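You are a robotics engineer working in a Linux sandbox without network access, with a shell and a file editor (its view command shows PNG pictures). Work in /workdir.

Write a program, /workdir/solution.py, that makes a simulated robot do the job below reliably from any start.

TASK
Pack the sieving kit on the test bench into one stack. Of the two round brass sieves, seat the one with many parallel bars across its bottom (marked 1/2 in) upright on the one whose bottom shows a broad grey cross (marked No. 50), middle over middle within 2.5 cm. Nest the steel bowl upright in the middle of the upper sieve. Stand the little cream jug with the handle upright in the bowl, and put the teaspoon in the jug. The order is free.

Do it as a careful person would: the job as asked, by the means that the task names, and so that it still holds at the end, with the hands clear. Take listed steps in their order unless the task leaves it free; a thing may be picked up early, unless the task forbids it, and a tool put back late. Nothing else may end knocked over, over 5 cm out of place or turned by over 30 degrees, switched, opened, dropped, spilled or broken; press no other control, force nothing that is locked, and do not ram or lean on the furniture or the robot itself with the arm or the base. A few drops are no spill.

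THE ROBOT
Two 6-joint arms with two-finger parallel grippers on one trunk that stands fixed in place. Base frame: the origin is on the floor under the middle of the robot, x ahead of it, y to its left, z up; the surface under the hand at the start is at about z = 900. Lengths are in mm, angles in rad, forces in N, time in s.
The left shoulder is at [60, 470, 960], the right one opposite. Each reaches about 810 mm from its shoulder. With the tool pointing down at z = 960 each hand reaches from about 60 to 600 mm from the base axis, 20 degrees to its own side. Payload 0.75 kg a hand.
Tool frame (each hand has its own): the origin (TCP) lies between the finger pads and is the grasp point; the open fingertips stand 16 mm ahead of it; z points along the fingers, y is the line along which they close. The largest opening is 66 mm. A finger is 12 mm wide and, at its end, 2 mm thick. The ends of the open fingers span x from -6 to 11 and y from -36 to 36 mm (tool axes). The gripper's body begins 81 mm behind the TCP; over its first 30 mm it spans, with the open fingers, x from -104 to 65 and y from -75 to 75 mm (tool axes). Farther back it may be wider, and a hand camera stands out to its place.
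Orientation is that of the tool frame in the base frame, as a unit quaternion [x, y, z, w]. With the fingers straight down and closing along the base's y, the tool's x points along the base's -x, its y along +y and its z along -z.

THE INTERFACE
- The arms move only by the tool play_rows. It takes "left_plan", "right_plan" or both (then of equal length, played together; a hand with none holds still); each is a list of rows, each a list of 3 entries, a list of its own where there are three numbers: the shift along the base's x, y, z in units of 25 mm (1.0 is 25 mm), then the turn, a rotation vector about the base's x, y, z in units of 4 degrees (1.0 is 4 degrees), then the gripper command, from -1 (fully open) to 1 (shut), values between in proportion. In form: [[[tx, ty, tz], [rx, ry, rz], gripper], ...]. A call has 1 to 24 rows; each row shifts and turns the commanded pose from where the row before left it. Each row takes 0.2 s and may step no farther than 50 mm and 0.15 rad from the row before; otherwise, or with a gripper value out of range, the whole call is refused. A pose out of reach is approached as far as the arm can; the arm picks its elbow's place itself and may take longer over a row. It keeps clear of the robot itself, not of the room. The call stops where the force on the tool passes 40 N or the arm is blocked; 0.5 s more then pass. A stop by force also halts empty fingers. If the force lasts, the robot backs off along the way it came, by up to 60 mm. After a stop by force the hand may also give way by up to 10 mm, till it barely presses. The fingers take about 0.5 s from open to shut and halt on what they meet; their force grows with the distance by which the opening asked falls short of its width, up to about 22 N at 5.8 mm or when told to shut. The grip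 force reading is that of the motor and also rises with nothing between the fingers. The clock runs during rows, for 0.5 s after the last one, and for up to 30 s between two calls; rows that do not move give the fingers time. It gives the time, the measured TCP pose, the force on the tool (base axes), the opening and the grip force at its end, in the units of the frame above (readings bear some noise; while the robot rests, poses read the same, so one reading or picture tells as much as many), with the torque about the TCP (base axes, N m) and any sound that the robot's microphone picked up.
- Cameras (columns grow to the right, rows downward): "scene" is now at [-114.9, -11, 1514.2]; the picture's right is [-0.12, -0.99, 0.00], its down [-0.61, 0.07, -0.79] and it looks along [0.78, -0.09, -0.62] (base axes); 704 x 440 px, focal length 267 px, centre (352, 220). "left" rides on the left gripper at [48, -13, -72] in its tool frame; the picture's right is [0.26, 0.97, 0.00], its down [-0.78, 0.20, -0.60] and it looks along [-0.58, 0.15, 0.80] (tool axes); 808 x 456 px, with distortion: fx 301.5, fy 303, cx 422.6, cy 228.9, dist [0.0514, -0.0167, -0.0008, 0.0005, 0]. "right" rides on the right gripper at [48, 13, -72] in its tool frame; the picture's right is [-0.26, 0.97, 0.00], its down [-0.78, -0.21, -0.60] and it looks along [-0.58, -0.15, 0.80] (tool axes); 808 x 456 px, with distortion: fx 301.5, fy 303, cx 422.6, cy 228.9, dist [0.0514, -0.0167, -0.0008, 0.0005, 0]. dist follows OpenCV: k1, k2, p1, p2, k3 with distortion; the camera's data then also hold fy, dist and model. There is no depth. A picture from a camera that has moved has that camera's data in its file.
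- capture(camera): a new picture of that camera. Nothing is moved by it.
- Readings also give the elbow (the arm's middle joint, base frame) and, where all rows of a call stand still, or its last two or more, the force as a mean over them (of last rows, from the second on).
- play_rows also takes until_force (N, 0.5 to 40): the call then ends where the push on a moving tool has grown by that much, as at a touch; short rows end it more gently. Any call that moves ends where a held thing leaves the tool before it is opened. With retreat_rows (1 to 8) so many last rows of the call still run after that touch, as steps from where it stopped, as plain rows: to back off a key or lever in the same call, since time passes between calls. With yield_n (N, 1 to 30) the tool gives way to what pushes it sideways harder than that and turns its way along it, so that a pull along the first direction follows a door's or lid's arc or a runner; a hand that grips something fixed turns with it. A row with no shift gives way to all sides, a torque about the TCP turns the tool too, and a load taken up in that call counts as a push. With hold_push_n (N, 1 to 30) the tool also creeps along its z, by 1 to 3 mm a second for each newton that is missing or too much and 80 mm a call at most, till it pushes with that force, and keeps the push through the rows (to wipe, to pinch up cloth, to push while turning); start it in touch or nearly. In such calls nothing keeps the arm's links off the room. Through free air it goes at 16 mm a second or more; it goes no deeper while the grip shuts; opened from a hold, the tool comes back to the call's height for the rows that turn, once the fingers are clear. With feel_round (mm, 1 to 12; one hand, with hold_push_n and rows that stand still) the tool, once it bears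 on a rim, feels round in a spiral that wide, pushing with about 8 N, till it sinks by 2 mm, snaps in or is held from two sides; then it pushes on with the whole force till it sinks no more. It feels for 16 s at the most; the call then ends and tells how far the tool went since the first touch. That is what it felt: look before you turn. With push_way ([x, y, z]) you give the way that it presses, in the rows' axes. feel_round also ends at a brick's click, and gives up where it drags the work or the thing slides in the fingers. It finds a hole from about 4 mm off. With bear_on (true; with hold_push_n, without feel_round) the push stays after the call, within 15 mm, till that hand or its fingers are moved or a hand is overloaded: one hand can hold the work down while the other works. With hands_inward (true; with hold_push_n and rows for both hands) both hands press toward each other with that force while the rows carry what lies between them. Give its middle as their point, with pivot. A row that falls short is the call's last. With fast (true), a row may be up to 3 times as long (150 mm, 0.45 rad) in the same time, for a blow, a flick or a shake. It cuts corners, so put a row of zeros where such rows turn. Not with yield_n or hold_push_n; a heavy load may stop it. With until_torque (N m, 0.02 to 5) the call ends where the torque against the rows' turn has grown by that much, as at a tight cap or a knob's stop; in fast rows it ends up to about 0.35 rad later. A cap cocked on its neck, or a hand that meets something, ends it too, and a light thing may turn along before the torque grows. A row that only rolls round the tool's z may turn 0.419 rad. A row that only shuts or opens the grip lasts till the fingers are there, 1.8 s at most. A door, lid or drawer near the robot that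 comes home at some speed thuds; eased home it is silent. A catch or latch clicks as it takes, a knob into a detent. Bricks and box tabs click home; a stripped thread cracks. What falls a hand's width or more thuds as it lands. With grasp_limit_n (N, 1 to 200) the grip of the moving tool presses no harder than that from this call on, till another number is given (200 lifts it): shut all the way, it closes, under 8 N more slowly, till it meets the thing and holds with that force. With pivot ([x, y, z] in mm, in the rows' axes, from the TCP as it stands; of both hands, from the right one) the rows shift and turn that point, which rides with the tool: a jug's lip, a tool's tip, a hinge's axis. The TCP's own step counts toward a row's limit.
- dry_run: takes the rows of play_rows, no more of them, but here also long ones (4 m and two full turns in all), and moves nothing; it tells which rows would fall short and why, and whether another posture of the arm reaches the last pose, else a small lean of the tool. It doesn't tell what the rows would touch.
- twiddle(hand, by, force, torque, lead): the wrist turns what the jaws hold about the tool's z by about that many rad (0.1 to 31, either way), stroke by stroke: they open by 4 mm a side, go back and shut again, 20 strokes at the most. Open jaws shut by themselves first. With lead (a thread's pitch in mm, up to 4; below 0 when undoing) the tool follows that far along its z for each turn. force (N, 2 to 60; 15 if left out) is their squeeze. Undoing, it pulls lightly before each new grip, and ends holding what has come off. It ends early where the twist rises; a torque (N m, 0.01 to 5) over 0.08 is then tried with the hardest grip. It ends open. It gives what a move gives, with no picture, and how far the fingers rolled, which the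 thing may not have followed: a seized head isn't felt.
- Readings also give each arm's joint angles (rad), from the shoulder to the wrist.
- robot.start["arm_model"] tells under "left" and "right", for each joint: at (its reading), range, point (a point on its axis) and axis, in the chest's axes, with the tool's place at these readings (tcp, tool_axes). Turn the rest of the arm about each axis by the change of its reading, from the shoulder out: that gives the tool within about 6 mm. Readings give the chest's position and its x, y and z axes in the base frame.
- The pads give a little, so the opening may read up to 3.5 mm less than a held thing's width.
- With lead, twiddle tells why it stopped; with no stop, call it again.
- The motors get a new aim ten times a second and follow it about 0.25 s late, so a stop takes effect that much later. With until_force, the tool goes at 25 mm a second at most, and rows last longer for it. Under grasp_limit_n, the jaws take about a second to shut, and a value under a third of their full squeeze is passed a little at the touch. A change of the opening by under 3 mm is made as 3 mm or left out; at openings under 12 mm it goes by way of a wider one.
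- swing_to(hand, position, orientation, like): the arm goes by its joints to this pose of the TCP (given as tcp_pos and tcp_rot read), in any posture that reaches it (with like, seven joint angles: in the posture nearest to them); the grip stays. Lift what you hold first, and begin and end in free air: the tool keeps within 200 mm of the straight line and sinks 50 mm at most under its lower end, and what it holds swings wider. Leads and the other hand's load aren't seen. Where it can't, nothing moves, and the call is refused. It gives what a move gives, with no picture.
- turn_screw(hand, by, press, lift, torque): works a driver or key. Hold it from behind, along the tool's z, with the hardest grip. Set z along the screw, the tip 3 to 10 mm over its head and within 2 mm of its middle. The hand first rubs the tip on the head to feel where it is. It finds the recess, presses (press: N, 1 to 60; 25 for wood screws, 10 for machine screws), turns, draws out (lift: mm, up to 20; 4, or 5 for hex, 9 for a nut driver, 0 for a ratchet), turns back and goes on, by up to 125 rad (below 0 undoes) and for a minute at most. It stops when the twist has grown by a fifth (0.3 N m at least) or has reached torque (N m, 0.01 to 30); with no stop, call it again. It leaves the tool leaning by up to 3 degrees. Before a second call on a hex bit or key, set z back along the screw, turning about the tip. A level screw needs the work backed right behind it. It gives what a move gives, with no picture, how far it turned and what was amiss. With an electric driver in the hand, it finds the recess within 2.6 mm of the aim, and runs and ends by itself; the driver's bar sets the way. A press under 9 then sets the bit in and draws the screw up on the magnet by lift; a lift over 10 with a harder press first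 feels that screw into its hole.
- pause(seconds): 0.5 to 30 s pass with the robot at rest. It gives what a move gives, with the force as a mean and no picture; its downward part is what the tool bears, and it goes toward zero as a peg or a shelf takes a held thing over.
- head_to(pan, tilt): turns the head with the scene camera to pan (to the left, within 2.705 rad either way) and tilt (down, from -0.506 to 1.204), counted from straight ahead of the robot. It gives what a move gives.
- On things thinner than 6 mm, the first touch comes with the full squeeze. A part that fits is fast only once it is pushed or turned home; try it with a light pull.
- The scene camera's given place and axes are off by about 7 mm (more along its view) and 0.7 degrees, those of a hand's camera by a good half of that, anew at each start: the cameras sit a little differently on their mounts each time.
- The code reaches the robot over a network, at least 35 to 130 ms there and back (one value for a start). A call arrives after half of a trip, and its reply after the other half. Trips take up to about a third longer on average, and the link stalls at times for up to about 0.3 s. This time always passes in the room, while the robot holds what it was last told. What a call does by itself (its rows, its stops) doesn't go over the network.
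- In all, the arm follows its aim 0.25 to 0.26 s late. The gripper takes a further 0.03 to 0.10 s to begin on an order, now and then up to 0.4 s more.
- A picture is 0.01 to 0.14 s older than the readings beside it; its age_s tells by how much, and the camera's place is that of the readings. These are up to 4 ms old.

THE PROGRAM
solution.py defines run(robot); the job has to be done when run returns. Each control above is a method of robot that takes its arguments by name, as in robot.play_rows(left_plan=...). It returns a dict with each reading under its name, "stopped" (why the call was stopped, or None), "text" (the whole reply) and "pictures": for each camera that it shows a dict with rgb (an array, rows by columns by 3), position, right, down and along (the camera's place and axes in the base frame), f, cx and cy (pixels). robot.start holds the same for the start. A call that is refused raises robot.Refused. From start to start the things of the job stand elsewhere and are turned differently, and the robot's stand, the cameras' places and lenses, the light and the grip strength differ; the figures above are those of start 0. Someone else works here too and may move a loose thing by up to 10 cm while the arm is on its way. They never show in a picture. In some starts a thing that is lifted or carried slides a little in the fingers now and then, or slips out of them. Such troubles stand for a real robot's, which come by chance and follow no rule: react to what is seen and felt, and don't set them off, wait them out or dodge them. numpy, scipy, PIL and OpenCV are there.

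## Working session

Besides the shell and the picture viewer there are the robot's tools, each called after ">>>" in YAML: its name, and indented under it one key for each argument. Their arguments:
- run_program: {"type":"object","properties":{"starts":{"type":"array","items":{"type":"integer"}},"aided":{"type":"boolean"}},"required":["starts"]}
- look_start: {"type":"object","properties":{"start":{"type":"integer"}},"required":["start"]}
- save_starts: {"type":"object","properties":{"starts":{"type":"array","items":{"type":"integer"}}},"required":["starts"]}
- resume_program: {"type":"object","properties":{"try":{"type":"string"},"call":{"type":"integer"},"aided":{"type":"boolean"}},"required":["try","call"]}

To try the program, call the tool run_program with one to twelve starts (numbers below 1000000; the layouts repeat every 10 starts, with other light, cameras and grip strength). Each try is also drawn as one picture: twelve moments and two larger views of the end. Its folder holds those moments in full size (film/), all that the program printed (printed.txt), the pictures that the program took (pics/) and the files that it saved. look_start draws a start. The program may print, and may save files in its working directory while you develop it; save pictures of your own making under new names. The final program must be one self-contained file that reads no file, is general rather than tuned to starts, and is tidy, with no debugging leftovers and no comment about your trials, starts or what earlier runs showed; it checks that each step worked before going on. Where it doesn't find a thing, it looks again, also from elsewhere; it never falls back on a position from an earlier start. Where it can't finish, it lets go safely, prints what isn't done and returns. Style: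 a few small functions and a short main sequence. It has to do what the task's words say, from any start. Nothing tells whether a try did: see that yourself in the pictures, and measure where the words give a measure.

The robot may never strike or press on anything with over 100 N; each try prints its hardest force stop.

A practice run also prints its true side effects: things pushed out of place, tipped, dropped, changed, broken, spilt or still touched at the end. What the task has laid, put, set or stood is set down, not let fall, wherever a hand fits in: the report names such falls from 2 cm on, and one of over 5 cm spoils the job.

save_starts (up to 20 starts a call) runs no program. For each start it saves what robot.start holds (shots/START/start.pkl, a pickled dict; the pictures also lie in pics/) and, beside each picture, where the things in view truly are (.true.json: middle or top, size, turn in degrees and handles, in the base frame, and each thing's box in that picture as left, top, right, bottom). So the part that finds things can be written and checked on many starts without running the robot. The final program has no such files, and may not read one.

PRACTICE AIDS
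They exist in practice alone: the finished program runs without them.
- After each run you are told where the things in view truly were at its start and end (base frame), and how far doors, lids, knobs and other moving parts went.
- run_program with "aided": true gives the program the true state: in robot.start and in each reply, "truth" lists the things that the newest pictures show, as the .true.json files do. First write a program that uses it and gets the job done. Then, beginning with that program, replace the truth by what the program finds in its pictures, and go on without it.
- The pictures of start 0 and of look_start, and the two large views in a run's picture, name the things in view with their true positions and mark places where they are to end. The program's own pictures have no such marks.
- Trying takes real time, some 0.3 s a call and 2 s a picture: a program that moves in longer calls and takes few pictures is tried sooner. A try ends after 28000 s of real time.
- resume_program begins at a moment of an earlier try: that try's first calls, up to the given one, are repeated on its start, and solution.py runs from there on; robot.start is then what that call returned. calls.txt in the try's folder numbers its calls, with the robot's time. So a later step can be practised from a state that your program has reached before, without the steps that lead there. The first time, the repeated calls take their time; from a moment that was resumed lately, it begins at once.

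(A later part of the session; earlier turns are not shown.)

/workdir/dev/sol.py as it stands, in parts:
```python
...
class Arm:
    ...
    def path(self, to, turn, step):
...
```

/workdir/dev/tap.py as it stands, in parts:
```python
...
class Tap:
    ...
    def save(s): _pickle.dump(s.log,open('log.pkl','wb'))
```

>>> run_program:
  starts: [206,207,208,209,211,212]

```text
start 206: the program ran to its end; ended at 263 s after 183 calls; force stops 0; side effects: none; picture: runs/060_start206/film.png
truly, at the start (base frame, mm): test sieve middle [430.0, 210.0, 926.0], turned 0.0 degrees; test sieve middle [421.0, -28.0, 926.0], turned 178.0 degrees; weighing bowl middle [399.0, -454.0, 930.0], turned 146.0 degrees; creamer jug middle [412.0, -250.0, 937.0], turned 0.0 degrees; teaspoon middle [438.0, -176.0, 907.0], turned 1.0 degrees; pan of damp stone middle [410.0, 440.0, 952.0], turned -87.0 degrees; pan of damp stone middle [410.0, 440.0, 917.0], turned -90.0 degrees; tin of asphalt binder middle [410.0, 610.0, 927.0], turned 0.0 degrees; sample cup middle [560.0, 440.0, 955.0], turned 0.0 degrees; sample oven power switch middle [506.0, 665.0, 957.0], turned to -12.0 degrees (shut -12.0, open 12.0); asphalt core middle [410.0, 720.0, 931.0], turned 0.0 degrees; sample oven door middle [495.0, 773.0, 1137.0], turned to 0.0 degrees (shut 0.0, open 110.0); gauge plunger middle [655.0, -100.0, 1093.0], slid to -0.0 (shut 0.0, open 75.0); bench balance tare key middle [549.0, -455.0, 938.0], slid to -0.0 (shut 0.0, open 3.0)
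truly, at the end (base frame, mm): test sieve middle [416.0, -33.0, 978.0], turned -46.0 degrees; test sieve middle [421.0, -28.0, 926.0], turned 178.0 degrees; weighing bowl middle [414.0, -32.0, 986.0], turned -167.0 degrees; creamer jug middle [422.0, -26.0, 997.0], turned 11.0 degrees; teaspoon middle [424.0, -13.0, 1027.0], turned -137.0 degrees; pan of damp stone middle [410.0, 440.0, 952.0], turned -87.0 degrees; pan of damp stone middle [410.0, 440.0, 917.0], turned -90.0 degrees; tin of asphalt binder middle [410.0, 610.0, 927.0], turned 0.0 degrees; bench balance tare key middle [549.0, -455.0, 938.0], slid to -0.0 (shut 0.0, open 3.0); asphalt core middle [410.0, 720.0, 931.0], turned 0.0 degrees; sample cup middle [560.0, 440.0, 955.0], turned 0.0 degrees; sample oven power switch middle [506.0, 665.0, 957.0], turned to -12.0 degrees (shut -12.0, open 12.0); sample oven door middle [495.0, 773.0, 1137.0], turned to 0.0 degrees (shut 0.0, open 110.0)
truly, parts that move: sample oven power switch turns from -12 (shut) to 12 (open) degrees: -12 at the start, -12 to -12 on the way, -12 at the end; sample oven door turns from 0 (shut) to 110 (open) degrees: 0 at the start, 0 to 0 on the way, 0 at the end; gauge plunger slides from 0 (shut) to 75 (open) mm: -0 at the start, -0 to -0 on the way, -0 at the end; bench balance tare key slides from 0 (shut) to 3 (open) mm: -0 at the start, -0 to -0 on the way, -0 at the end; hot plate dial turns from 0 (shut) to 140 (open) degrees: 0 at the start, 0 to 0 on the way, 0 at the end; bags drawer slides from 0 (shut) to 368 (open) mm: 0 at the start, 0 to 0 on the way, 0 at the end; discs drawer slides from 0 (shut) to 368 (open) mm: 0 at the start, 0 to 0 on the way, 0 at the end
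Looking again: the teaspoon is not to be seen

start 207: the program ran to its end; ended at 233 s after 158 calls; force stops 0; side effects: none; picture: runs/060_start207/film.png
truly, at the start (base frame, mm): test sieve middle [455.0, 266.0, 926.0], turned 178.0 degrees; test sieve middle [484.0, 40.0, 926.0], turned 89.0 degrees; weighing bowl middle [452.0, -395.0, 930.0], turned 92.0 degrees; creamer jug middle [465.0, -216.0, 937.0], turned 4.0 degrees; teaspoon middle [460.0, -115.0, 907.0], turned 0.0 degrees; pan of damp stone middle [460.0, 490.0, 952.0], turned -87.0 degrees; pan of damp stone middle [460.0, 490.0, 917.0], turned -90.0 degrees; tin of asphalt binder middle [460.0, 660.0, 927.0], turned 0.0 degrees; sample cup middle [610.0, 490.0, 955.0], turned 0.0 degrees; asphalt core middle [460.0, 770.0, 931.0], turned 0.0 degrees; bench balance tare key middle [599.0, -405.0, 938.0], slid to -0.0 (shut 0.0, open 3.0); gauge plunger middle [705.0, -50.0, 1093.0], slid to -0.0 (shut 0.0, open 75.0); sample oven door middle [545.0, 823.0, 1137.0], turned to 0.0 degrees (shut 0.0, open 110.0)
truly, at the end (base frame, mm): test sieve middle [479.0, 38.0, 978.0], turned 135.0 degrees; test sieve middle [484.0, 40.0, 926.0], turned 89.0 degrees; weighing bowl middle [483.0, 42.0, 986.0], turned 106.0 degrees; creamer jug middle [487.0, 47.0, 997.0], turned 22.0 degrees; teaspoon middle [479.0, 57.0, 1022.0], turned -104.0 degrees; pan of damp stone middle [460.0, 490.0, 952.0], turned -87.0 degrees; pan of damp stone middle [460.0, 490.0, 917.0], turned -90.0 degrees; tin of asphalt binder middle [460.0, 660.0, 927.0], turned 0.0 degrees; bench balance tare key middle [599.0, -405.0, 938.0], slid to -0.0 (shut 0.0, open 3.0); sample cup middle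 [610.0, 490.0, 955.0], turned 0.0 degrees; asphalt core middle [460.0, 770.0, 931.0], turned 0.0 degrees; sample oven power switch middle [556.0, 715.0, 957.0], turned to -12.0 degrees (shut -12.0, open 12.0)
truly, parts that move: bench balance tare key slides from 0 (shut) to 3 (open) mm: -0 at the start, -0 to -0 on the way, -0 at the end; gauge plunger slides from 0 (shut) to 75 (open) mm: -0 at the start, -0 to -0 on the way, -0 at the end; sample oven door turns from 0 (shut) to 110 (open) degrees: 0 at the start, 0 to 0 on the way, 0 at the end; sample oven power switch turns from -12 (shut) to 12 (open) degrees: -12 at the start, -12 to -12 on the way, -12 at the end; hot plate dial turns from 0 (shut) to 140 (open) degrees: 0 at the start, 0 to 0 on the way, 0 at the end; bags drawer slides from 0 (shut) to 368 (open) mm: 0 at the start, 0 to 0 on the way, 0 at the end

start 208: the program ran to its end; ended at 280 s after 201 calls; force stops 2, the hardest at 40 N; side effects: none; picture: runs/060_start208/film.png
truly, at the start (base frame, mm): test sieve middle [422.0, 214.0, 926.0], turned -94.0 degrees; test sieve middle [395.0, -25.0, 926.0], turned -95.0 degrees; weighing bowl middle [389.0, -426.0, 930.0], turned -84.0 degrees; creamer jug middle [412.0, -250.0, 937.0], turned 0.0 degrees; teaspoon middle [410.0, -165.0, 907.0], turned 0.0 degrees; pan of damp stone middle [410.0, 440.0, 952.0], turned -87.0 degrees; pan of damp stone middle [410.0, 440.0, 917.0], turned -90.0 degrees; tin of asphalt binder middle [410.0, 610.0, 927.0], turned 0.0 degrees; sample cup middle [560.0, 440.0, 955.0], turned 0.0 degrees; sample oven door middle [495.0, 773.0, 1137.0], turned to 0.0 degrees (shut 0.0, open 110.0); sample oven power switch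 middle [506.0, 665.0, 957.0], turned to -12.0 degrees (shut -12.0, open 12.0); asphalt core middle [410.0, 720.0, 931.0], turned 0.0 degrees; bench balance tare key middle [549.0, -455.0, 938.0], slid to -0.0 (shut 0.0, open 3.0); gauge plunger middle [655.0, -100.0, 1093.0], slid to -0.0 (shut 0.0, open 75.0)
truly, at the end (base frame, mm): test sieve middle [386.0, -21.0, 978.0], turned -102.0 degrees; test sieve middle [395.0, -25.0, 926.0], turned -95.0 degrees; weighing bowl middle [387.0, -26.0, 986.0], turned -31.0 degrees; creamer jug middle [396.0, -21.0, 997.0], turned 21.0 degrees; teaspoon middle [393.0, -12.0, 1022.0], turned -119.0 degrees; pan of damp stone middle [410.0, 440.0, 952.0], turned -87.0 degrees; pan of damp stone middle [410.0, 440.0, 917.0], turned -90.0 degrees; tin of asphalt binder middle [410.0, 610.0, 927.0], turned 0.0 degrees; bench balance tare key middle [549.0, -455.0, 938.0], slid to -0.0 (shut 0.0, open 3.0); asphalt core middle [410.0, 720.0, 931.0], turned 0.0 degrees; sample cup middle [560.0, 440.0, 955.0], turned 0.0 degrees; sample oven power switch middle [506.0, 665.0, 957.0], turned to -12.0 degrees (shut -12.0, open 12.0); sample oven door middle [495.0, 773.0, 1137.0], turned to 0.0 degrees (shut 0.0, open 110.0)
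truly, parts that move: sample oven door turns from 0 (shut) to 110 (open) degrees: 0 at the start, 0 to 0 on the way, 0 at the end; sample oven power switch turns from -12 (shut) to 12 (open) degrees: -12 at the start, -12 to -12 on the way, -12 at the end; bench balance tare key slides from 0 (shut) to 3 (open) mm: -0 at the start, -0 to -0 on the way, -0 at the end; gauge plunger slides from 0 (shut) to 75 (open) mm: -0 at the start, -0 to -0 on the way, -0 at the end; hot plate dial turns from 0 (shut) to 140 (open) degrees: 0 at the start, 0 to 0 on the way, 0 at the end; bags drawer slides from 0 (shut) to 368 (open) mm: 0 at the start, 0 to 0 on the way, 0 at the end
Lifting again: stopped in row 1 (left hand): the force on the tool passed its limit at 40 N (the readings are from after the stop); the commanded pose is now the measured one
Lifting again: the 1/2 in sieve does not sit in the middle
Lifting again: stopped in row 4 (left hand): the force on the tool passed its limit at 40 N (the readings are from after the stop); the commanded pose is now the measured one

start 209: the program ran to its end; ended at 305 s after 214 calls; force stops 0; side effects: none; picture: runs/060_start209/film.png
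truly, at the start (base frame, mm): test sieve middle [515.0, 219.0, 926.0], turned -3.0 degrees; test sieve middle [492.0, -19.0, 926.0], turned -82.0 degrees; weighing bowl middle [458.0, -425.0, 930.0], turned 93.0 degrees; creamer jug middle [462.0, -250.0, 937.0], turned 0.0 degrees; teaspoon middle [460.0, -165.0, 907.0], turned 0.0 degrees; pan of damp stone middle [460.0, 440.0, 952.0], turned -87.0 degrees; pan of damp stone middle [460.0, 440.0, 917.0], turned -90.0 degrees; tin of asphalt binder middle [460.0, 610.0, 927.0], turned 0.0 degrees; asphalt core middle [460.0, 720.0, 931.0], turned 0.0 degrees; sample cup middle [610.0, 440.0, 955.0], turned 0.0 degrees; sample oven power switch middle [556.0, 665.0, 957.0], turned to -12.0 degrees (shut -12.0, open 12.0); sample oven door middle [545.0, 773.0, 1137.0], turned to 0.0 degrees (shut 0.0, open 110.0)
truly, at the end (base frame, mm): test sieve middle [491.0, -23.0, 978.0], turned -46.0 degrees; test sieve middle [492.0, -19.0, 926.0], turned -82.0 degrees; weighing bowl middle [488.0, -23.0, 986.0], turned 112.0 degrees; creamer jug middle [498.0, -20.0, 997.0], turned 21.0 degrees; teaspoon middle [494.0, -12.0, 1022.0], turned -122.0 degrees; pan of damp stone middle [460.0, 440.0, 952.0], turned -87.0 degrees; pan of damp stone middle [460.0, 440.0, 917.0], turned -90.0 degrees; tin of asphalt binder middle [460.0, 610.0, 927.0], turned 0.0 degrees; asphalt core middle [460.0, 720.0, 931.0], turned 0.0 degrees; sample oven power switch middle [556.0, 665.0, 957.0], turned to -12.0 degrees (shut -12.0, open 12.0); sample oven door middle [545.0, 773.0, 1137.0], turned to 0.0 degrees (shut 0.0, open 110.0); sample cup middle [610.0, 440.0, 955.0], turned 0.0 degrees; bench balance tare key middle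 [599.0, -455.0, 938.0], slid to -0.0 (shut 0.0, open 3.0)
truly, parts that move: sample oven power switch turns from -12 (shut) to 12 (open) degrees: -12 at the start, -12 to -12 on the way, -12 at the end; sample oven door turns from 0 (shut) to 110 (open) degrees: 0 at the start, 0 to 0 on the way, 0 at the end; bench balance tare key slides from 0 (shut) to 3 (open) mm: -0 at the start, -0 to -0 on the way, -0 at the end; hot plate dial turns from 0 (shut) to 140 (open) degrees: 0 at the start, 0 to 0 on the way, 0 at the end; gauge plunger slides from 0 (shut) to 75 (open) mm: -0 at the start, -0 to -0 on the way, -0 at the end; bags drawer slides from 0 (shut) to 368 (open) mm: 0 at the start, 0 to 0 on the way, 0 at the end
Looking again: the fingers missed the 1/2 in sieve
Looking again: stopped in row 5 (left hand): the held thing left the tool; the commanded pose is now the measured one

start 211: the program ran to its end; ended at 229 s after 161 calls; force stops 0; side effects: none; picture: runs/060_start211/film.png
truly, at the start (base frame, mm): test sieve middle [427.0, 249.0, 926.0], turned 179.0 degrees; test sieve middle [430.0, 30.0, 926.0], turned 0.0 degrees; weighing bowl middle [400.0, -377.0, 930.0], turned -115.0 degrees; creamer jug middle [381.0, -224.0, 937.0], turned 3.0 degrees; teaspoon middle [410.0, -115.0, 907.0], turned 0.0 degrees; pan of damp stone middle [410.0, 490.0, 952.0], turned -87.0 degrees; pan of damp stone middle [410.0, 490.0, 917.0], turned -90.0 degrees; tin of asphalt binder middle [410.0, 660.0, 927.0], turned 0.0 degrees; sample cup middle [560.0, 490.0, 955.0], turned 0.0 degrees; sample oven power switch middle [506.0, 715.0, 957.0], turned to -12.0 degrees (shut -12.0, open 12.0); sample oven door middle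 [495.0, 823.0, 1137.0], turned to 0.0 degrees (shut 0.0, open 110.0); asphalt core middle [410.0, 770.0, 931.0], turned 0.0 degrees; gauge plunger middle [655.0, -50.0, 1093.0], slid to -0.0 (shut 0.0, open 75.0); bench balance tare key middle [549.0, -405.0, 938.0], slid to -0.0 (shut 0.0, open 3.0); hot plate dial middle [584.0, 235.0, 939.0], turned to 0.0 degrees (shut 0.0, open 140.0)
truly, at the end (base frame, mm): test sieve middle [426.0, 28.0, 978.0], turned 161.0 degrees; test sieve middle [430.0, 30.0, 926.0], turned 0.0 degrees; weighing bowl middle [424.0, 28.0, 986.0], turned -91.0 degrees; creamer jug middle [433.0, 33.0, 997.0], turned 22.0 degrees; teaspoon middle [430.0, 47.0, 1027.0], turned -104.0 degrees; pan of damp stone middle [410.0, 490.0, 952.0], turned -87.0 degrees; pan of damp stone middle [410.0, 490.0, 917.0], turned -90.0 degrees; tin of asphalt binder middle [410.0, 660.0, 927.0], turned 0.0 degrees; bench balance tare key middle [549.0, -405.0, 938.0], slid to -0.0 (shut 0.0, open 3.0); sample cup middle [560.0, 490.0, 955.0], turned 0.0 degrees; sample oven door middle [495.0, 823.0, 1137.0], turned to 0.0 degrees (shut 0.0, open 110.0)
truly, parts that move: sample oven power switch turns from -12 (shut) to 12 (open) degrees: -12 at the start, -12 to -12 on the way, -12 at the end; sample oven door turns from 0 (shut) to 110 (open) degrees: 0 at the start, 0 to 0 on the way, 0 at the end; gauge plunger slides from 0 (shut) to 75 (open) mm: -0 at the start, -0 to -0 on the way, -0 at the end; bench balance tare key slides from 0 (shut) to 3 (open) mm: -0 at the start, -0 to -0 on the way, -0 at the end; hot plate dial turns from 0 (shut) to 140 (open) degrees: 0 at the start, 0 to 0 on the way, 0 at the end; bags drawer slides from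 0 (shut) to 368 (open) mm: 0 at the start, 0 to 0 on the way, 0 at the end

start 212: the program ran to its end; ended at 238 s after 161 calls; force stops 0; side effects: none; picture: runs/060_start212/film.png
truly, at the start (base frame, mm): test sieve middle [480.0, 210.0, 926.0], turned 0.0 degrees; test sieve middle [442.0, -18.0, 926.0], turned -85.0 degrees; weighing bowl middle [438.0, -396.0, 930.0], turned 172.0 degrees; creamer jug middle [394.0, -242.0, 937.0], turned 98.0 degrees; teaspoon middle [460.0, -165.0, 907.0], turned 0.0 degrees; pan of damp stone middle [460.0, 440.0, 952.0], turned -87.0 degrees; pan of damp stone middle [460.0, 440.0, 917.0], turned -90.0 degrees; tin of asphalt binder middle [460.0, 610.0, 927.0], turned 0.0 degrees; asphalt core middle [460.0, 720.0, 931.0], turned 0.0 degrees; sample cup middle [610.0, 440.0, 955.0], turned 0.0 degrees; sample oven power switch middle [556.0, 665.0, 957.0], turned to -12.0 degrees (shut -12.0, open 12.0); sample oven door middle [545.0, 773.0, 1137.0], turned to 0.0 degrees (shut 0.0, open 110.0); gauge plunger middle [705.0, -100.0, 1093.0], slid to -0.0 (shut 0.0, open 75.0)
truly, at the end (base frame, mm): test sieve middle [440.0, -23.0, 978.0], turned -38.0 degrees; test sieve middle [442.0, -18.0, 926.0], turned -85.0 degrees; weighing bowl middle [437.0, -19.0, 986.0], turned -145.0 degrees; creamer jug middle [433.0, -9.0, 997.0], turned 89.0 degrees; teaspoon middle [444.0, -10.0, 1023.0], turned -123.0 degrees; pan of damp stone middle [460.0, 440.0, 952.0], turned -87.0 degrees; pan of damp stone middle [460.0, 440.0, 917.0], turned -90.0 degrees; tin of asphalt binder middle [460.0, 610.0, 927.0], turned 0.0 degrees; asphalt core middle [460.0, 720.0, 931.0], turned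 0.0 degrees; bench balance tare key middle [599.0, -455.0, 938.0], slid to -0.0 (shut 0.0, open 3.0); sample oven power switch middle [556.0, 665.0, 957.0], turned to -12.0 degrees (shut -12.0, open 12.0); sample cup middle [610.0, 440.0, 955.0], turned 0.0 degrees; sample oven door middle [545.0, 773.0, 1137.0], turned to 0.0 degrees (shut 0.0, open 110.0)
truly, parts that move: sample oven power switch turns from -12 (shut) to 12 (open) degrees: -12 at the start, -12 to -12 on the way, -12 at the end; sample oven door turns from 0 (shut) to 110 (open) degrees: 0 at the start, 0 to 0 on the way, 0 at the end; gauge plunger slides from 0 (shut) to 75 (open) mm: -0 at the start, -0 to -0 on the way, -0 at the end; bench balance tare key slides from 0 (shut) to 3 (open) mm: -0 at the start, -0 to -0 on the way, -0 at the end; hot plate dial turns from 0 (shut) to 140 (open) degrees: 0 at the start, 0 to 0 on the way, 0 at the end; bags drawer slides from 0 (shut) to 368 (open) mm: 0 at the start, 0 to 0 on the way, 0 at the end
```

View /workdir/runs/060_start208/film.png

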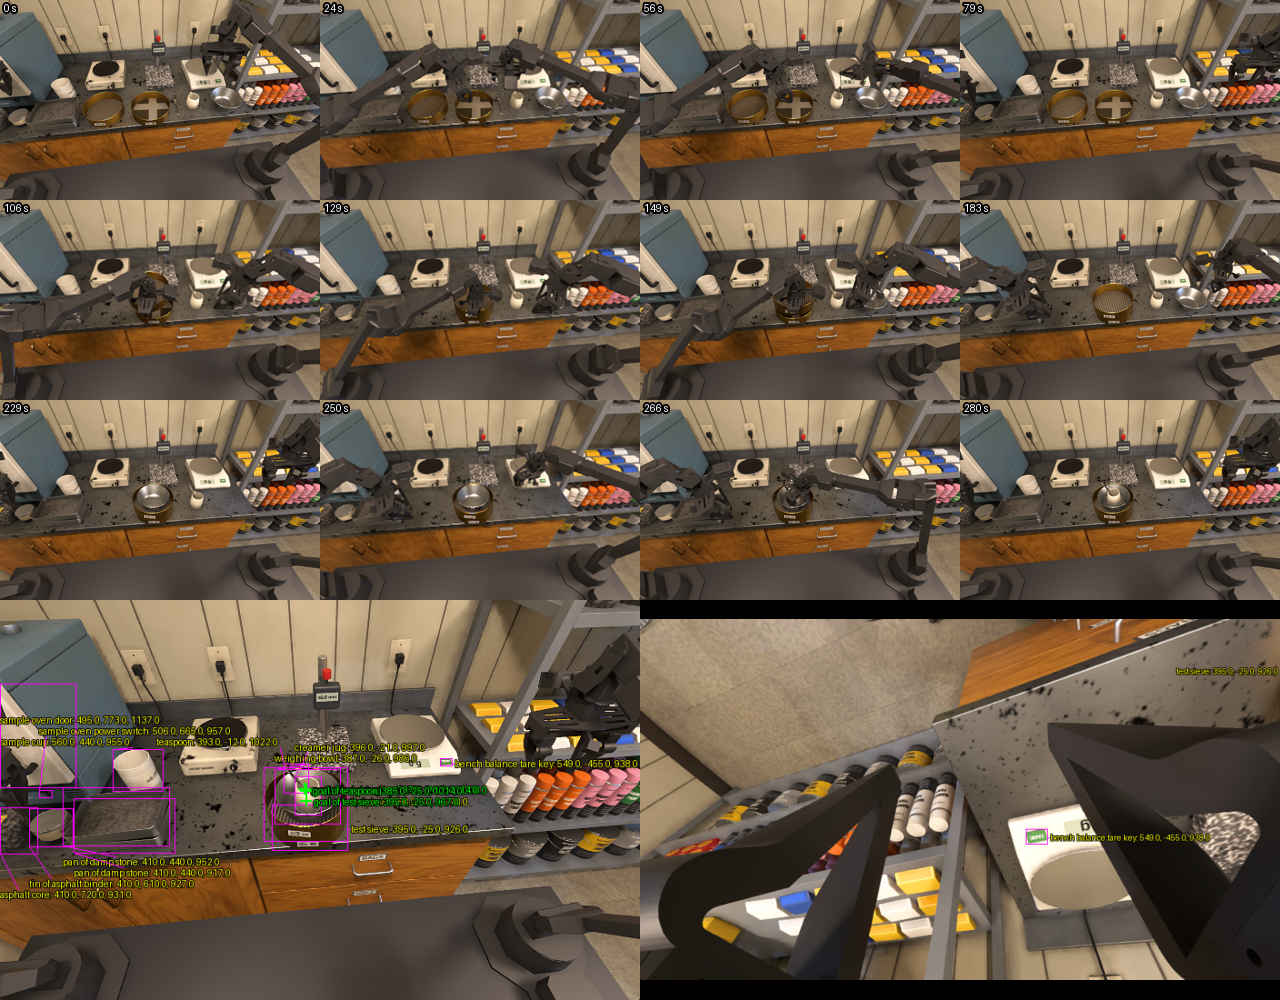

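```bash
cd /workdir/runs; cut -c1-170 060_start208/calls.txt | sed -n 50,135p; ls 060_start208/pics | head -100 | tr '\n' ' '
```

```text
50 72.5 s play_rows
51 72.6 s capture
52 72.8 s capture
53 77.4 s play_rows
54 78.5 s head_to
55 78.7 s capture
56 82.6 s play_rows
57 82.7 s capture
58 83.3 s capture
59 86.7 s play_rows
60 87.8 s play_rows
61 87.9 s capture
62 88.4 s capture
63 90.7 s play_rows
64 91.5 s play_rows
65 91.6 s capture
66 93.8 s play_rows
67 94.7 s play_rows
68 95.7 s play_rows
69 96.7 s play_rows
70 97.7 s play_rows
71 99.4 s play_rows
72 101.4 s play_rows
73 102.4 s play_rows
74 105.8 s play_rows
75 106.0 s capture
76 106.1 s capture
77 109.4 s play_rows
78 110.2 s play_rows
79 110.4 s capture
80 110.5 s capture
81 113.9 s play_rows
82 115.1 s play_rows
83 115.9 s play_rows
84 116.1 s capture
85 116.8 s capture
86 118.4 s play_rows
87 118.5 s capture
88 118.7 s capture
89 121.8 s play_rows
90 122.6 s play_rows
91 122.7 s capture
92 122.9 s capture
93 125.8 s play_rows
94 129.3 s play_rows
95 129.4 s capture
96 129.5 s capture
97 132.6 s play_rows
98 133.4 s play_rows
99 133.5 s capture
100 134.3 s capture
101 135.6 s play_rows
102 135.7 s capture
103 135.9 s capture
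104 138.8 s play_rows
105 139.8 s play_rows
106 139.9 s capture
107 140.1 s capture
108 143.2 s play_rows
109 144.6 s play_rows
110 145.8 s play_rows
111 146.6 s play_rows
112 146.7 s capture
113 147.4 s capture
114 149.0 s play_rows
115 149.1 s capture
116 149.2 s capture
117 152.1 s play_rows
118 153.0 s play_rows
119 153.1 s capture
120 153.2 s capture
121 156.2 s play_rows
122 159.6 s play_rows
123 159.7 s capture
124 159.9 s capture
125 163.9 s play_rows
126 165.1 s play_rows
127 165.9 s play_rows
128 166.8 s play_rows
129 170.4 s play_rows
130 173.2 s play_rows
131 174.3 s head_to
132 174.4 s capture
133 178.6 s play_rows
134 178.7 s capture
135 179.4 s capture
000_left.json 000_left.png 000_right.json 000_right.png 000_scene.json 000_scene.png 004_scene.json 004_scene.png 007_scene.json 007_scene.png 008_left.json 008_left.png 010_scene.json 010_scene.png 011_left.json 011_left.png 014_scene.json 014_scene.png 015_right.json 015_right.png 019_right.json 019_right.png 024_right.json 024_right.png 040_scene.json 040_scene.png 041_left.json 041_left.png 044_scene.json 044_scene.png 045_left.json 045_left.png 051_scene.json 051_scene.png 052_left.json 052_left.png 059_scene.json 059_scene.png 060_left.json 060_left.png 064_scene.json 064_scene.png 066_scene.json 066_scene.png 067_right.json 067_right.png 071_scene.json 071_scene.png 072_left.json 072_left.png 075_left.json 075_left.png 088_scene.json 088_scene.png 089_right.json 089_right.png 092_scene.json 092_scene.png 093_right.json 093_right.png 097_scene.json 097_scene.png 098_right.json 098_right.png 100_scene.json 100_scene.png 101_right.json 101_right.png 104_scene.json 104_scene.png 105_right.json 105_right.png 109_scene.json 109_scene.png 110_right.json 110_right.png 113_scene.json 113_scene.png 114_right.json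 114_right.png 116_scene.json 116_scene.png 117_right.json 117_right.png 120_scene.json 120_scene.png 121_right.json 121_right.png 126_scene.json 126_scene.png 127_right.json 127_right.png 129_scene.json 129_scene.png 130_right.json 130_right.png 133_scene.json 133_scene.png 134_right.json 134_right.png 
```

```bash
cd /workdir/runs/060_start208; python3 - <<'E'
from PIL import Image, ImageDraw
names=['089_right','093_right','098_right','105_right','110_right','114_right','121_right','127_right','134_right']
import glob
fs=sorted(glob.glob('pics/*_right.png'))
print([f[5:8] for f in fs])
W,H=538,304
im=Image.new('RGB',(3*W,4*H))
sel=[f for f in fs if 85<int(f[5:8])<145][:12]
for k,f in enumerate(sel):
    t=Image.open(f).resize((W,H)); ImageDraw.Draw(t).text((4,4),f,fill='yellow'); im.paste(t,((k%3)*W,(k//3)*H))
im.save('/tmp/m208.png')
E
```

```text
['000', '015', '019', '024', '067', '089', '093', '098', '101', '105', '110', '114', '117', '121', '127', '130', '134', '138', '154', '156', '190', '192']
```

View /tmp/m208.png

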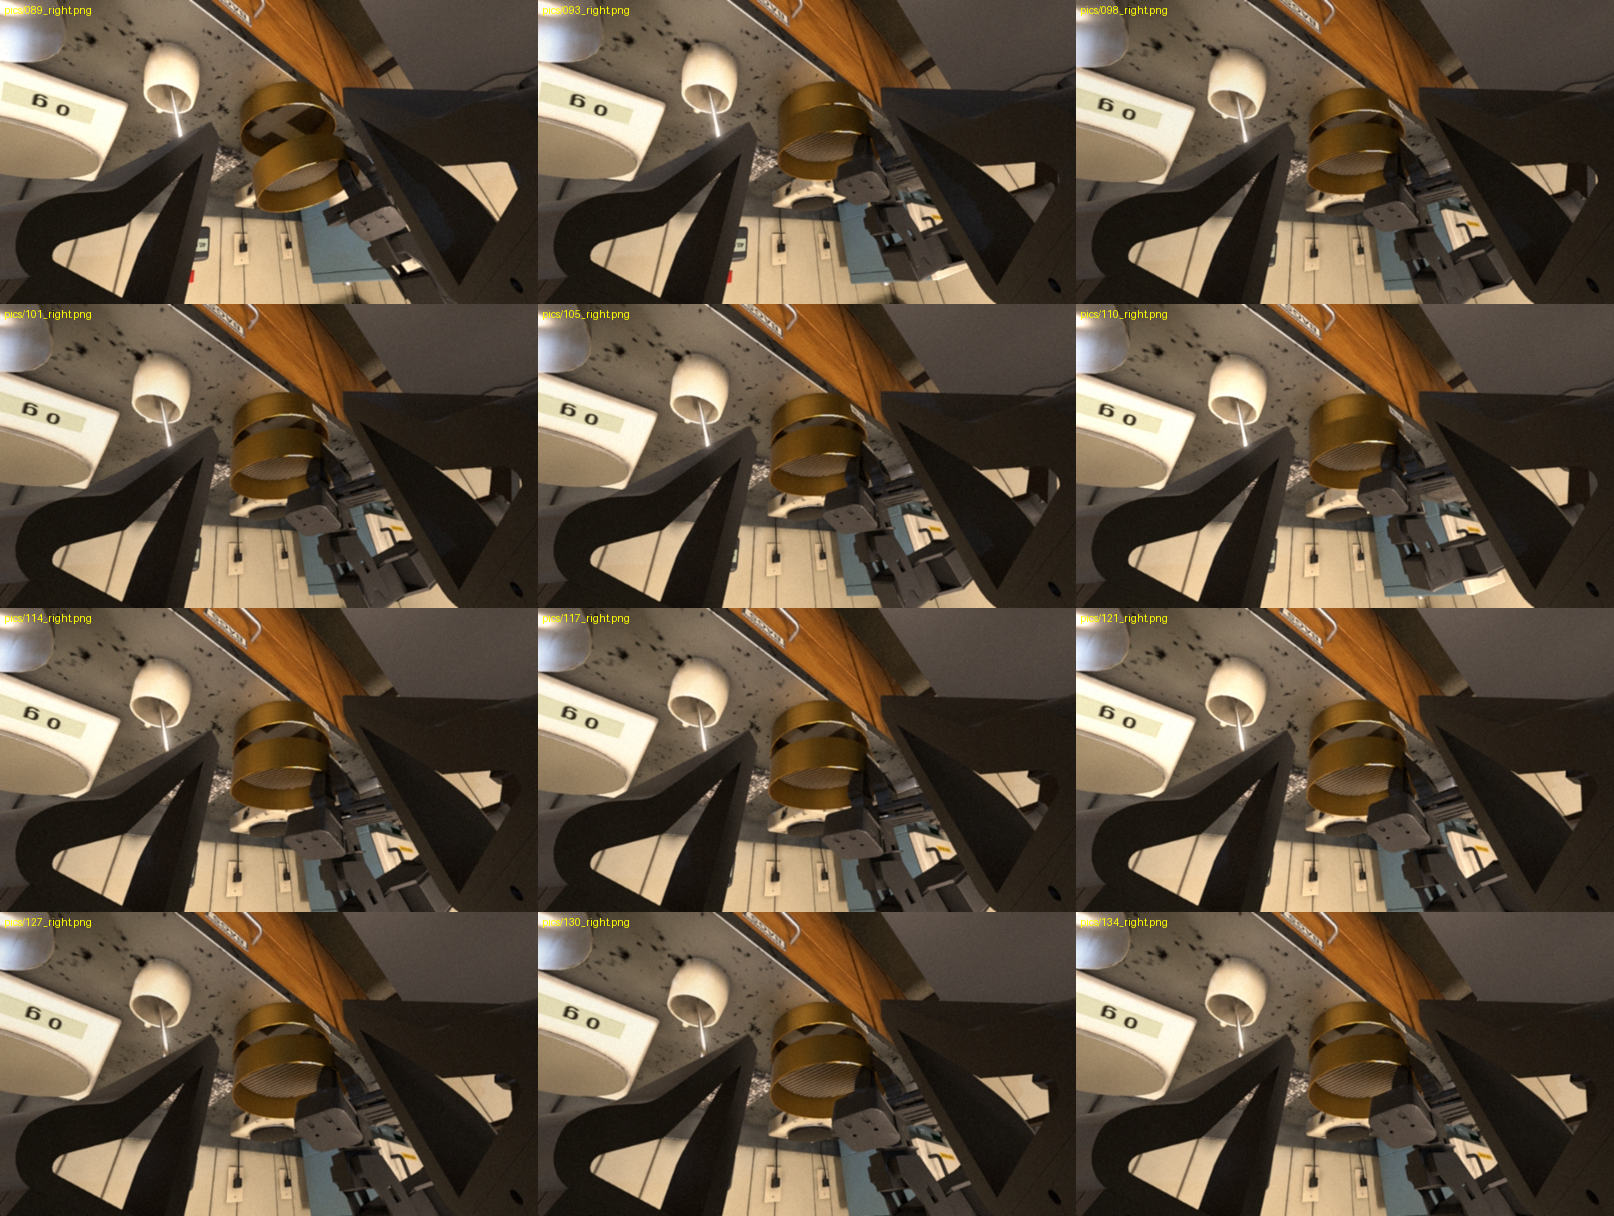

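```bash
cd /workdir/runs/060_start209; cat printed.txt; ls pics/*.png | sed 's/pics\///; s/.png//' | tr '\n' ' '; python3 - <<'E'
from PIL import Image, ImageDraw
import glob
fs=sorted(glob.glob('pics/*.png'))
W,H=538,304
im=Image.new('RGB',(3*W,5*H))
sel=[f for f in fs if 62<int(f[5:8])<150 and 'right' not in f][:15]
for k,f in enumerate(sel):
    t=Image.open(f)
    if 'scene' in f: t=t.crop((150,90,500,290))
    t=t.resize((W,H)); ImageDraw.Draw(t).text((4,4),f,fill='yellow'); im.paste(t,((k%3)*W,(k//3)*H))
im.save('/tmp/m209.png')
E
cat /workdir/dev/wrap.py; cat /workdir/dev/seg.sh
```

```text
Looking again: the fingers missed the 1/2 in sieve
Looking again: stopped in row 5 (left hand): the held thing left the tool; the commanded pose is now the measured one
000_left 000_right 000_scene 004_scene 007_scene 008_left 010_scene 011_left 014_scene 015_right 019_right 024_right 040_scene 041_left 044_scene 045_left 053_scene 054_left 061_scene 062_left 066_scene 068_scene 069_right 073_scene 074_left 076_left 095_scene 097_scene 098_right 101_scene 102_left 104_left 123_scene 125_scene 126_right 129_scene 130_left 132_left 143_scene 144_right 147_scene 148_right 151_scene 152_right 161_scene 163_scene 164_left 167_scene 168_right 170_right 182_scene 183_left 186_scene 187_left 190_scene 191_left 199_scene 201_scene 202_left 205_scene 206_right 208_right 220_scene 221_left 224_scene 225_left 228_scene 229_left 236_scene import sys; sys.path.insert(0,'/workdir/dev')
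import spy
def run(robot): spy.run(robot)
#!/bin/bash
# seg.sh run from to
awk -v a=$2 -v b=$3 '/^ #[0-9]/{n=substr($1,2)+0} n>=a&&n<=b' /workdir/runs/$1/notes.txt | grep -vE "\.scan|^ *scan |Looking|Lifting" | cut -c1-165 | sed 's/lean \[0 0 0\] //; s/  */ /g; s/\[ /[/g; s/ *$//; s/find //; s/'"'"'//g'
```

View /tmp/m209.png

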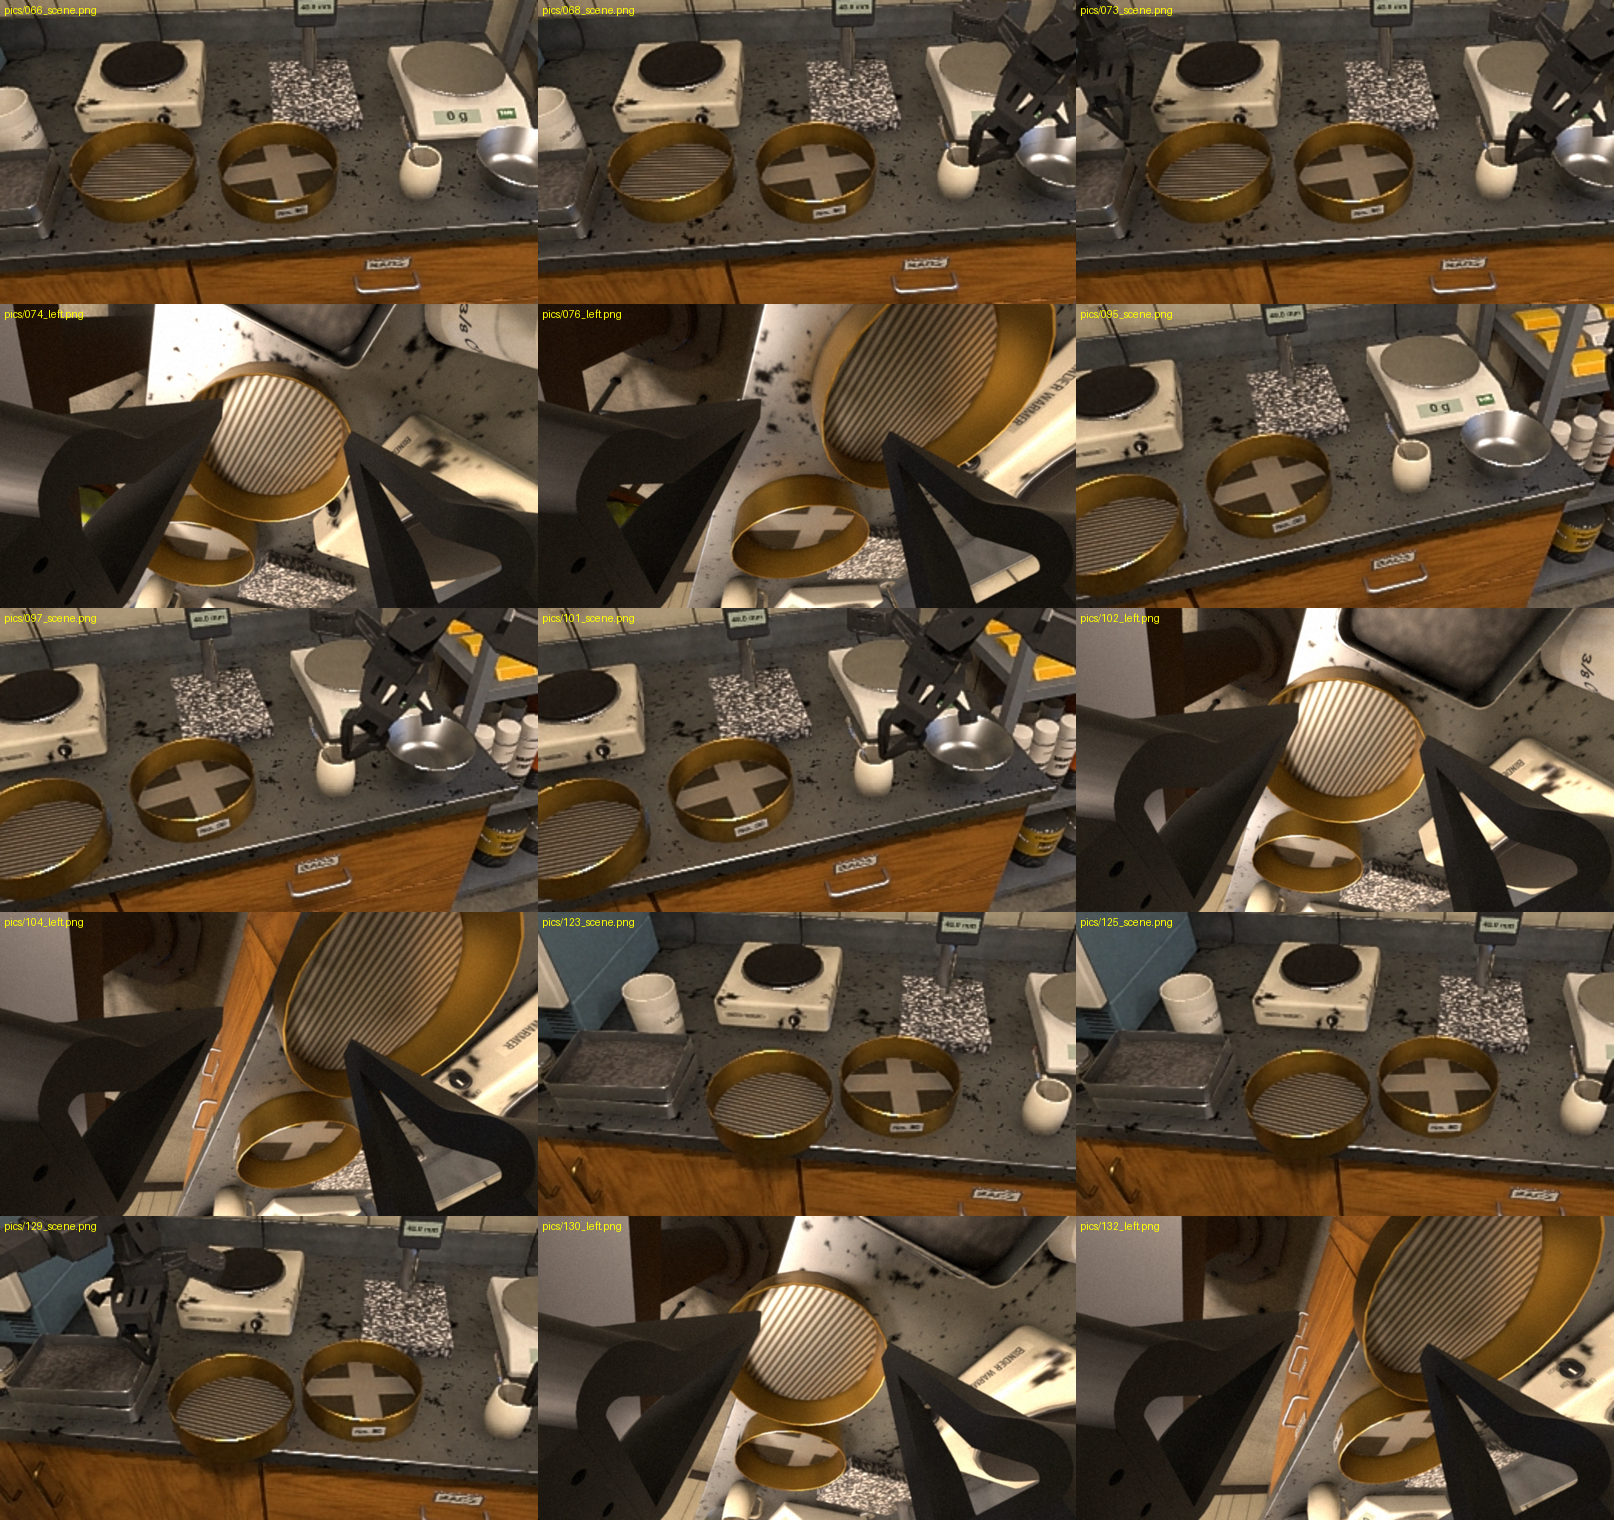

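```bash
cd /workdir; cat dev/spy.py; cat dev/tip.py | head -60
```

```text
"""dev only: runs sol.run with logging patched in"""
import sys, traceback, pickle, numpy as np, cv2, sol, dv
from tap import Tap
R=None; VIEWS=[]; FINDS=[]; LAST={}
def truth(shape,near):
    key={'No':'sieve','1/':'sieve','bo':'weighing bowl','ju':'jug','te':'teaspoon','fa':'jug'}[shape.name[:2]]
    T=[t for t in (R.truth or []) if key in t['name']]
    if not T: return None
    def foot(t):
        c=np.array(t['centre'],float)
        if key=='teaspoon': return c
        c[2]-=t['size'][2]/2
        if key=='jug': c-=13.5*sol.heading(np.radians(t['yaw']))
        return c
    t=min(T,key=lambda t:np.linalg.norm(foot(t)-near[:3])); return foot(t),t
def patch():
    vi=sol.View.__init__
    def init(s,picture,eye,axes,blurs,hidden=()):
        vi(s,picture,eye,axes,blurs,hidden); s.n=R.n; s.fits=[]; s.blurs=blurs; s.hidden=hidden; s.cam=R.cam; s.truth=R.truth
    sol.View.__init__=init
    bf=sol.best_fit
    def best_fit(*a,**k):
        r=bf(*a,**k); LAST['r']=r; return r
    sol.best_fit=best_fit
    def report(kind,views,shape,guess,k):
        pose,q=LAST['r']; t=truth(shape,pose)
        p=pose[:3]+(sol.attitude(pose).apply([0,0,7]) if isinstance(shape,sol.Spoon) else 0)
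        print('   ',kind,[v.cam[0]+str(v.n) for v in views],shape.name,'q%.2f'%q,pose[:3].round().astype(int),'' if guess is None else 'd%s'%(pose[:3]-guess[:3]).round().astype(int),'lean',np.degrees(pose[3:]).round().astype(int),
              '' if t is None else 'ERR %s true %s tilt %s yaw %s'%((p-t[0]).round().astype(int),t[0].round().astype(int),t[1]['tilt'],t[1]['yaw']))
        for v in views:
            v.fits.append((shape,pose))
            cv2.imwrite('v%03d%s.jpg'%(v.n,v.cam[0]),dv.overlay(v,v.fits,2 if v.cam=='scene' else 1,(170,120,540,330) if v.cam=='scene' else None,str(v.n)))
        FINDS.append(dict(kind=kind,views=[dict(n=v.n,cam=v.cam,eye=v.eye.copy(),axes=v.axes,blurs=v.blurs,hidden=v.hidden) for v in views],shape=shape.name,guess=guess,k=k,pose=pose,q=q,truth=t))
    fd=sol.find
    def find(views,shape,guess,reach,**k):
        try: return fd(views,shape,guess,reach,**k)
        finally: report('find',views,shape,guess,dict(k,reach=reach))
    sol.find=find
    sc=sol.scan; Q={}
    def scan(view,shape,*a):
        r=sc(view,shape,*a); Q[tuple(r[0][:3])]=r[1]; print('    .scan',shape.name[:4],r[0][:3].round(),'q%.2f'%r[1]); return r
    sol.scan=scan
    sv=sol.scan_vessels
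    def scan_vessels(view):
        w=sv(view)
        for shape,pose in w.items(): LAST['r']=(pose,Q[tuple(pose[:3])]); report('scan',[view],shape,None,{})
        return w
    sol.scan_vessels=scan_vessels
    sg=sol.Arm.sight
    def sight(s,*a,**k):
        sg(s,*a,**k); print('      shift',s.shift.round(),'skew',s.skew.as_rotvec(degrees=True).round(1))
    sol.Arm.sight=sight
    def loud(name,fmt=None):
        f=getattr(sol,name,None)
        if f is None: return
        def g(*a,**k):
            if fmt is None: print('==',name,[x.name for x in a if isinstance(x,(sol.Arm,sol.Vessel))])
            r=f(*a,**k)
            if fmt: print('   ',name,fmt(r))
            return r
        setattr(sol,name,g)
    loud('plan',lambda r:(r[0].offset,np.degrees([r[0].tilt,r[1],r[2]]).round()))
    loud('scan_spoon',lambda r:[(int(p[0]),int(p[1]),int(np.degrees(p[5]))) for p in r])
    ss=sol.spoon_stands
    def stands(views,jug,*a,**k):
        r=ss(views,jug,*a,**k); report('stands',[views],sol.HANDLE,None,dict(jug=jug)); return r
    sol.spoon_stands=stands
    for n in('stand_up','put_spoon','stack','let_go','survey'): loud(n)
    si=sol.Setback.__init__
    def setback(s,*a): si(s,*a); print('!! SETBACK',a); LAST.setdefault('setbacks',[]).append('#%d %s'%(R.n,str(a[0])[-60:]))
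    sol.Setback.__init__=setback
def run(robot):
    global R
    R=Tap(robot)
    if len(R.start.get('pictures',{}))<3: R.start=dict(R.start,pictures={c:robot.capture(camera=c)['pictures'][c] for c in('left','right')})
    out=open('notes.txt','w',buffering=1); so=sys.stdout; sys.stdout=out; patch()
    if any('spoon' in t['name'] and t['centre'][2]>950 for t in R.truth or []): sol.put_spoon=lambda *a,**k: True
    try: sol.run(R)
    except Exception: print('\n'.join(l for l in traceback.format_exc().split('\n') if 'File' in l or not l.startswith(' '))[-700:]); print(traceback.format_exc().split('\n')[-2][:150],file=so)
    sys.stdout=so
    if LAST.get('setbacks'): print(LAST['setbacks'])
    R.save(); pickle.dump(FINDS,open('finds.pkl','wb'))
"""dev: the real program, but the first lift of the jug ends with the jug tipped"""
import numpy as np, spy, sol, tap
tap.Tap.jug=True
def run(robot,move=(30,0,40),way=0,lean=50,rounds=99):
    ps=sol.put_spoon; lf=sol.lift; sv=sol.survey; st=dict(done=False,n=0)
    class End(Exception): pass
    def lift(arm,h):
        if st['done'] or arm.gap<45: return lf(arm,h)
        st['done']=True; print('TIP'); sol.put_spoon=st['ps']
        p=arm.held.copy(); p[2]+=move[2]; arm.bring(p); p[:2]+=move[:2]
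        p[3:5]=np.radians(lean)*sol.heading(np.radians(way+90))[:2]; arm.bring(p); arm.rest(5,opening=66); arm.go(arm.at+[0,0,60],sol.tool(np.radians(way))); arm.go(arm.at+[0,0,60]); arm.rest(3,opening=0)
        raise sol.Setback('tipped')
    def survey(*a):
        st['n']+=st['done']
        if st['n']>rounds: sv(*a); raise End
        return sv(*a)
    sol.lift=lift; sol.survey=survey
    pt=spy.patch
    def patch(): pt(); st['ps']=sol.put_spoon
    spy.patch=patch
    spy.run(robot)
def real(robot,seed=0,cycles=60):
    """repeats the jug's lift until it is lost, then leaves the rest to the real program"""
    lf=sol.lift; st=dict(done=False); rng=np.random.default_rng(seed)
    def lift(arm,h):
        if st['done'] or arm.gap<45: return lf(arm,h)
        st['done']=True; print('TIP'); sol.put_spoon=st['ps']; p=arm.held.copy(); at=arm.at; turn=arm.turn; g0=arm.gap
        for c in range(cycles):
            arm.rest(1+rng.integers(3))
            try: lf(arm,h)
            except sol.Setback: print('tipped in cycle',c); raise
            if abs(arm.gap-g0)>2.5: print('tipped? gap',arm.gap); return
            arm.go(at+[0,0,30],turn,step=25); arm.go(at+[0,0,6],turn,step=12); arm.rest(4,opening=66); arm.go(at,turn); arm.rest(4,opening=0); arm.held=sol.upright(p[:3]+arm.at-at,p[5])
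        print('tipped never'); return lf(arm,h)
    sol.lift=lift
    pt=spy.patch
    def patch(): pt(); st['ps']=sol.put_spoon
    spy.patch=patch
    spy.run(robot)
```

```bash
cd /workdir; cat > dev/one.py <<'E'
"""dev: the real program with logging, ended after so many rounds"""
import spy, sol
def run(robot, rounds=1):
    sv=sol.survey; st=dict(n=0)
    class End(Exception): pass
    def survey(*a):
        st['n']+=1
        if st['n']>rounds: sv(*a); raise End
        return sv(*a)
    sol.survey=survey
    spy.run(robot)
E
cat > solution.py <<'E'
import sys; sys.path.insert(0,'/workdir/dev')
import one
def run(robot): one.run(robot)
E
cat dev/tap.py
```

```text
import numpy as np
import pickle as _pickle
class Tap:
    jug=False
    def __init__(s,robot,verbose=True):
        s._r=robot; s.start=robot.start; s.Refused=robot.Refused; s.log=[('start',{},{k:v for k,v in robot.start.items() if k!='pictures'})]; s.verbose=verbose; s.truth=robot.start.get('truth'); s.n=0; s.cam='start'; s.t=0
    def __getattr__(s,k):
        def call(**kw):
            r=getattr(s._r,k)(**kw); s.n+=1
            s.log.append((k,kw,{a:b for a,b in r.items() if a!='pictures'}))
            if k=='capture':
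                s.cam=kw['camera']
                if r.get('truth'): s.truth=r['truth']
            if k=='play_rows' and s.verbose:
                for h in('left','right'):
                    if h+'_plan' in kw:
                        P=kw[h+'_plan']; d=np.sum([p[0] for p in P],0)*25
                        extra=[l for l in r['text'].split('\n') if not any(l.startswith(q) for q in('time','left','right','chest','head','stop'))]
                        print(' #%d'%s.n,h[0],'PUSH %.1fs'%(r['time']-s.t) if 'hold_push_n' in kw else 'd',np.round(d).astype(int),'at',np.round(r[h+'_tcp_pos']).astype(int),'F',np.round(r[h+'_contact_force']).astype(int),'gap',r[h+'_finger_gap'],(r['stopped'] or '').split('): ')[-1][:60],extra or '',*([(np.round(t['centre']).astype(int).tolist(),t['tilt']) for t in r.get('truth') or [] if 'jug' in t['name'] or 'spoon' in t['name']] if Tap.jug and P[-1][2]>0.9 else []))
            s.t=r.get('time',s.t)
            return r
        return call
    def save(s): _pickle.dump(s.log,open('log.pkl','wb'))
```

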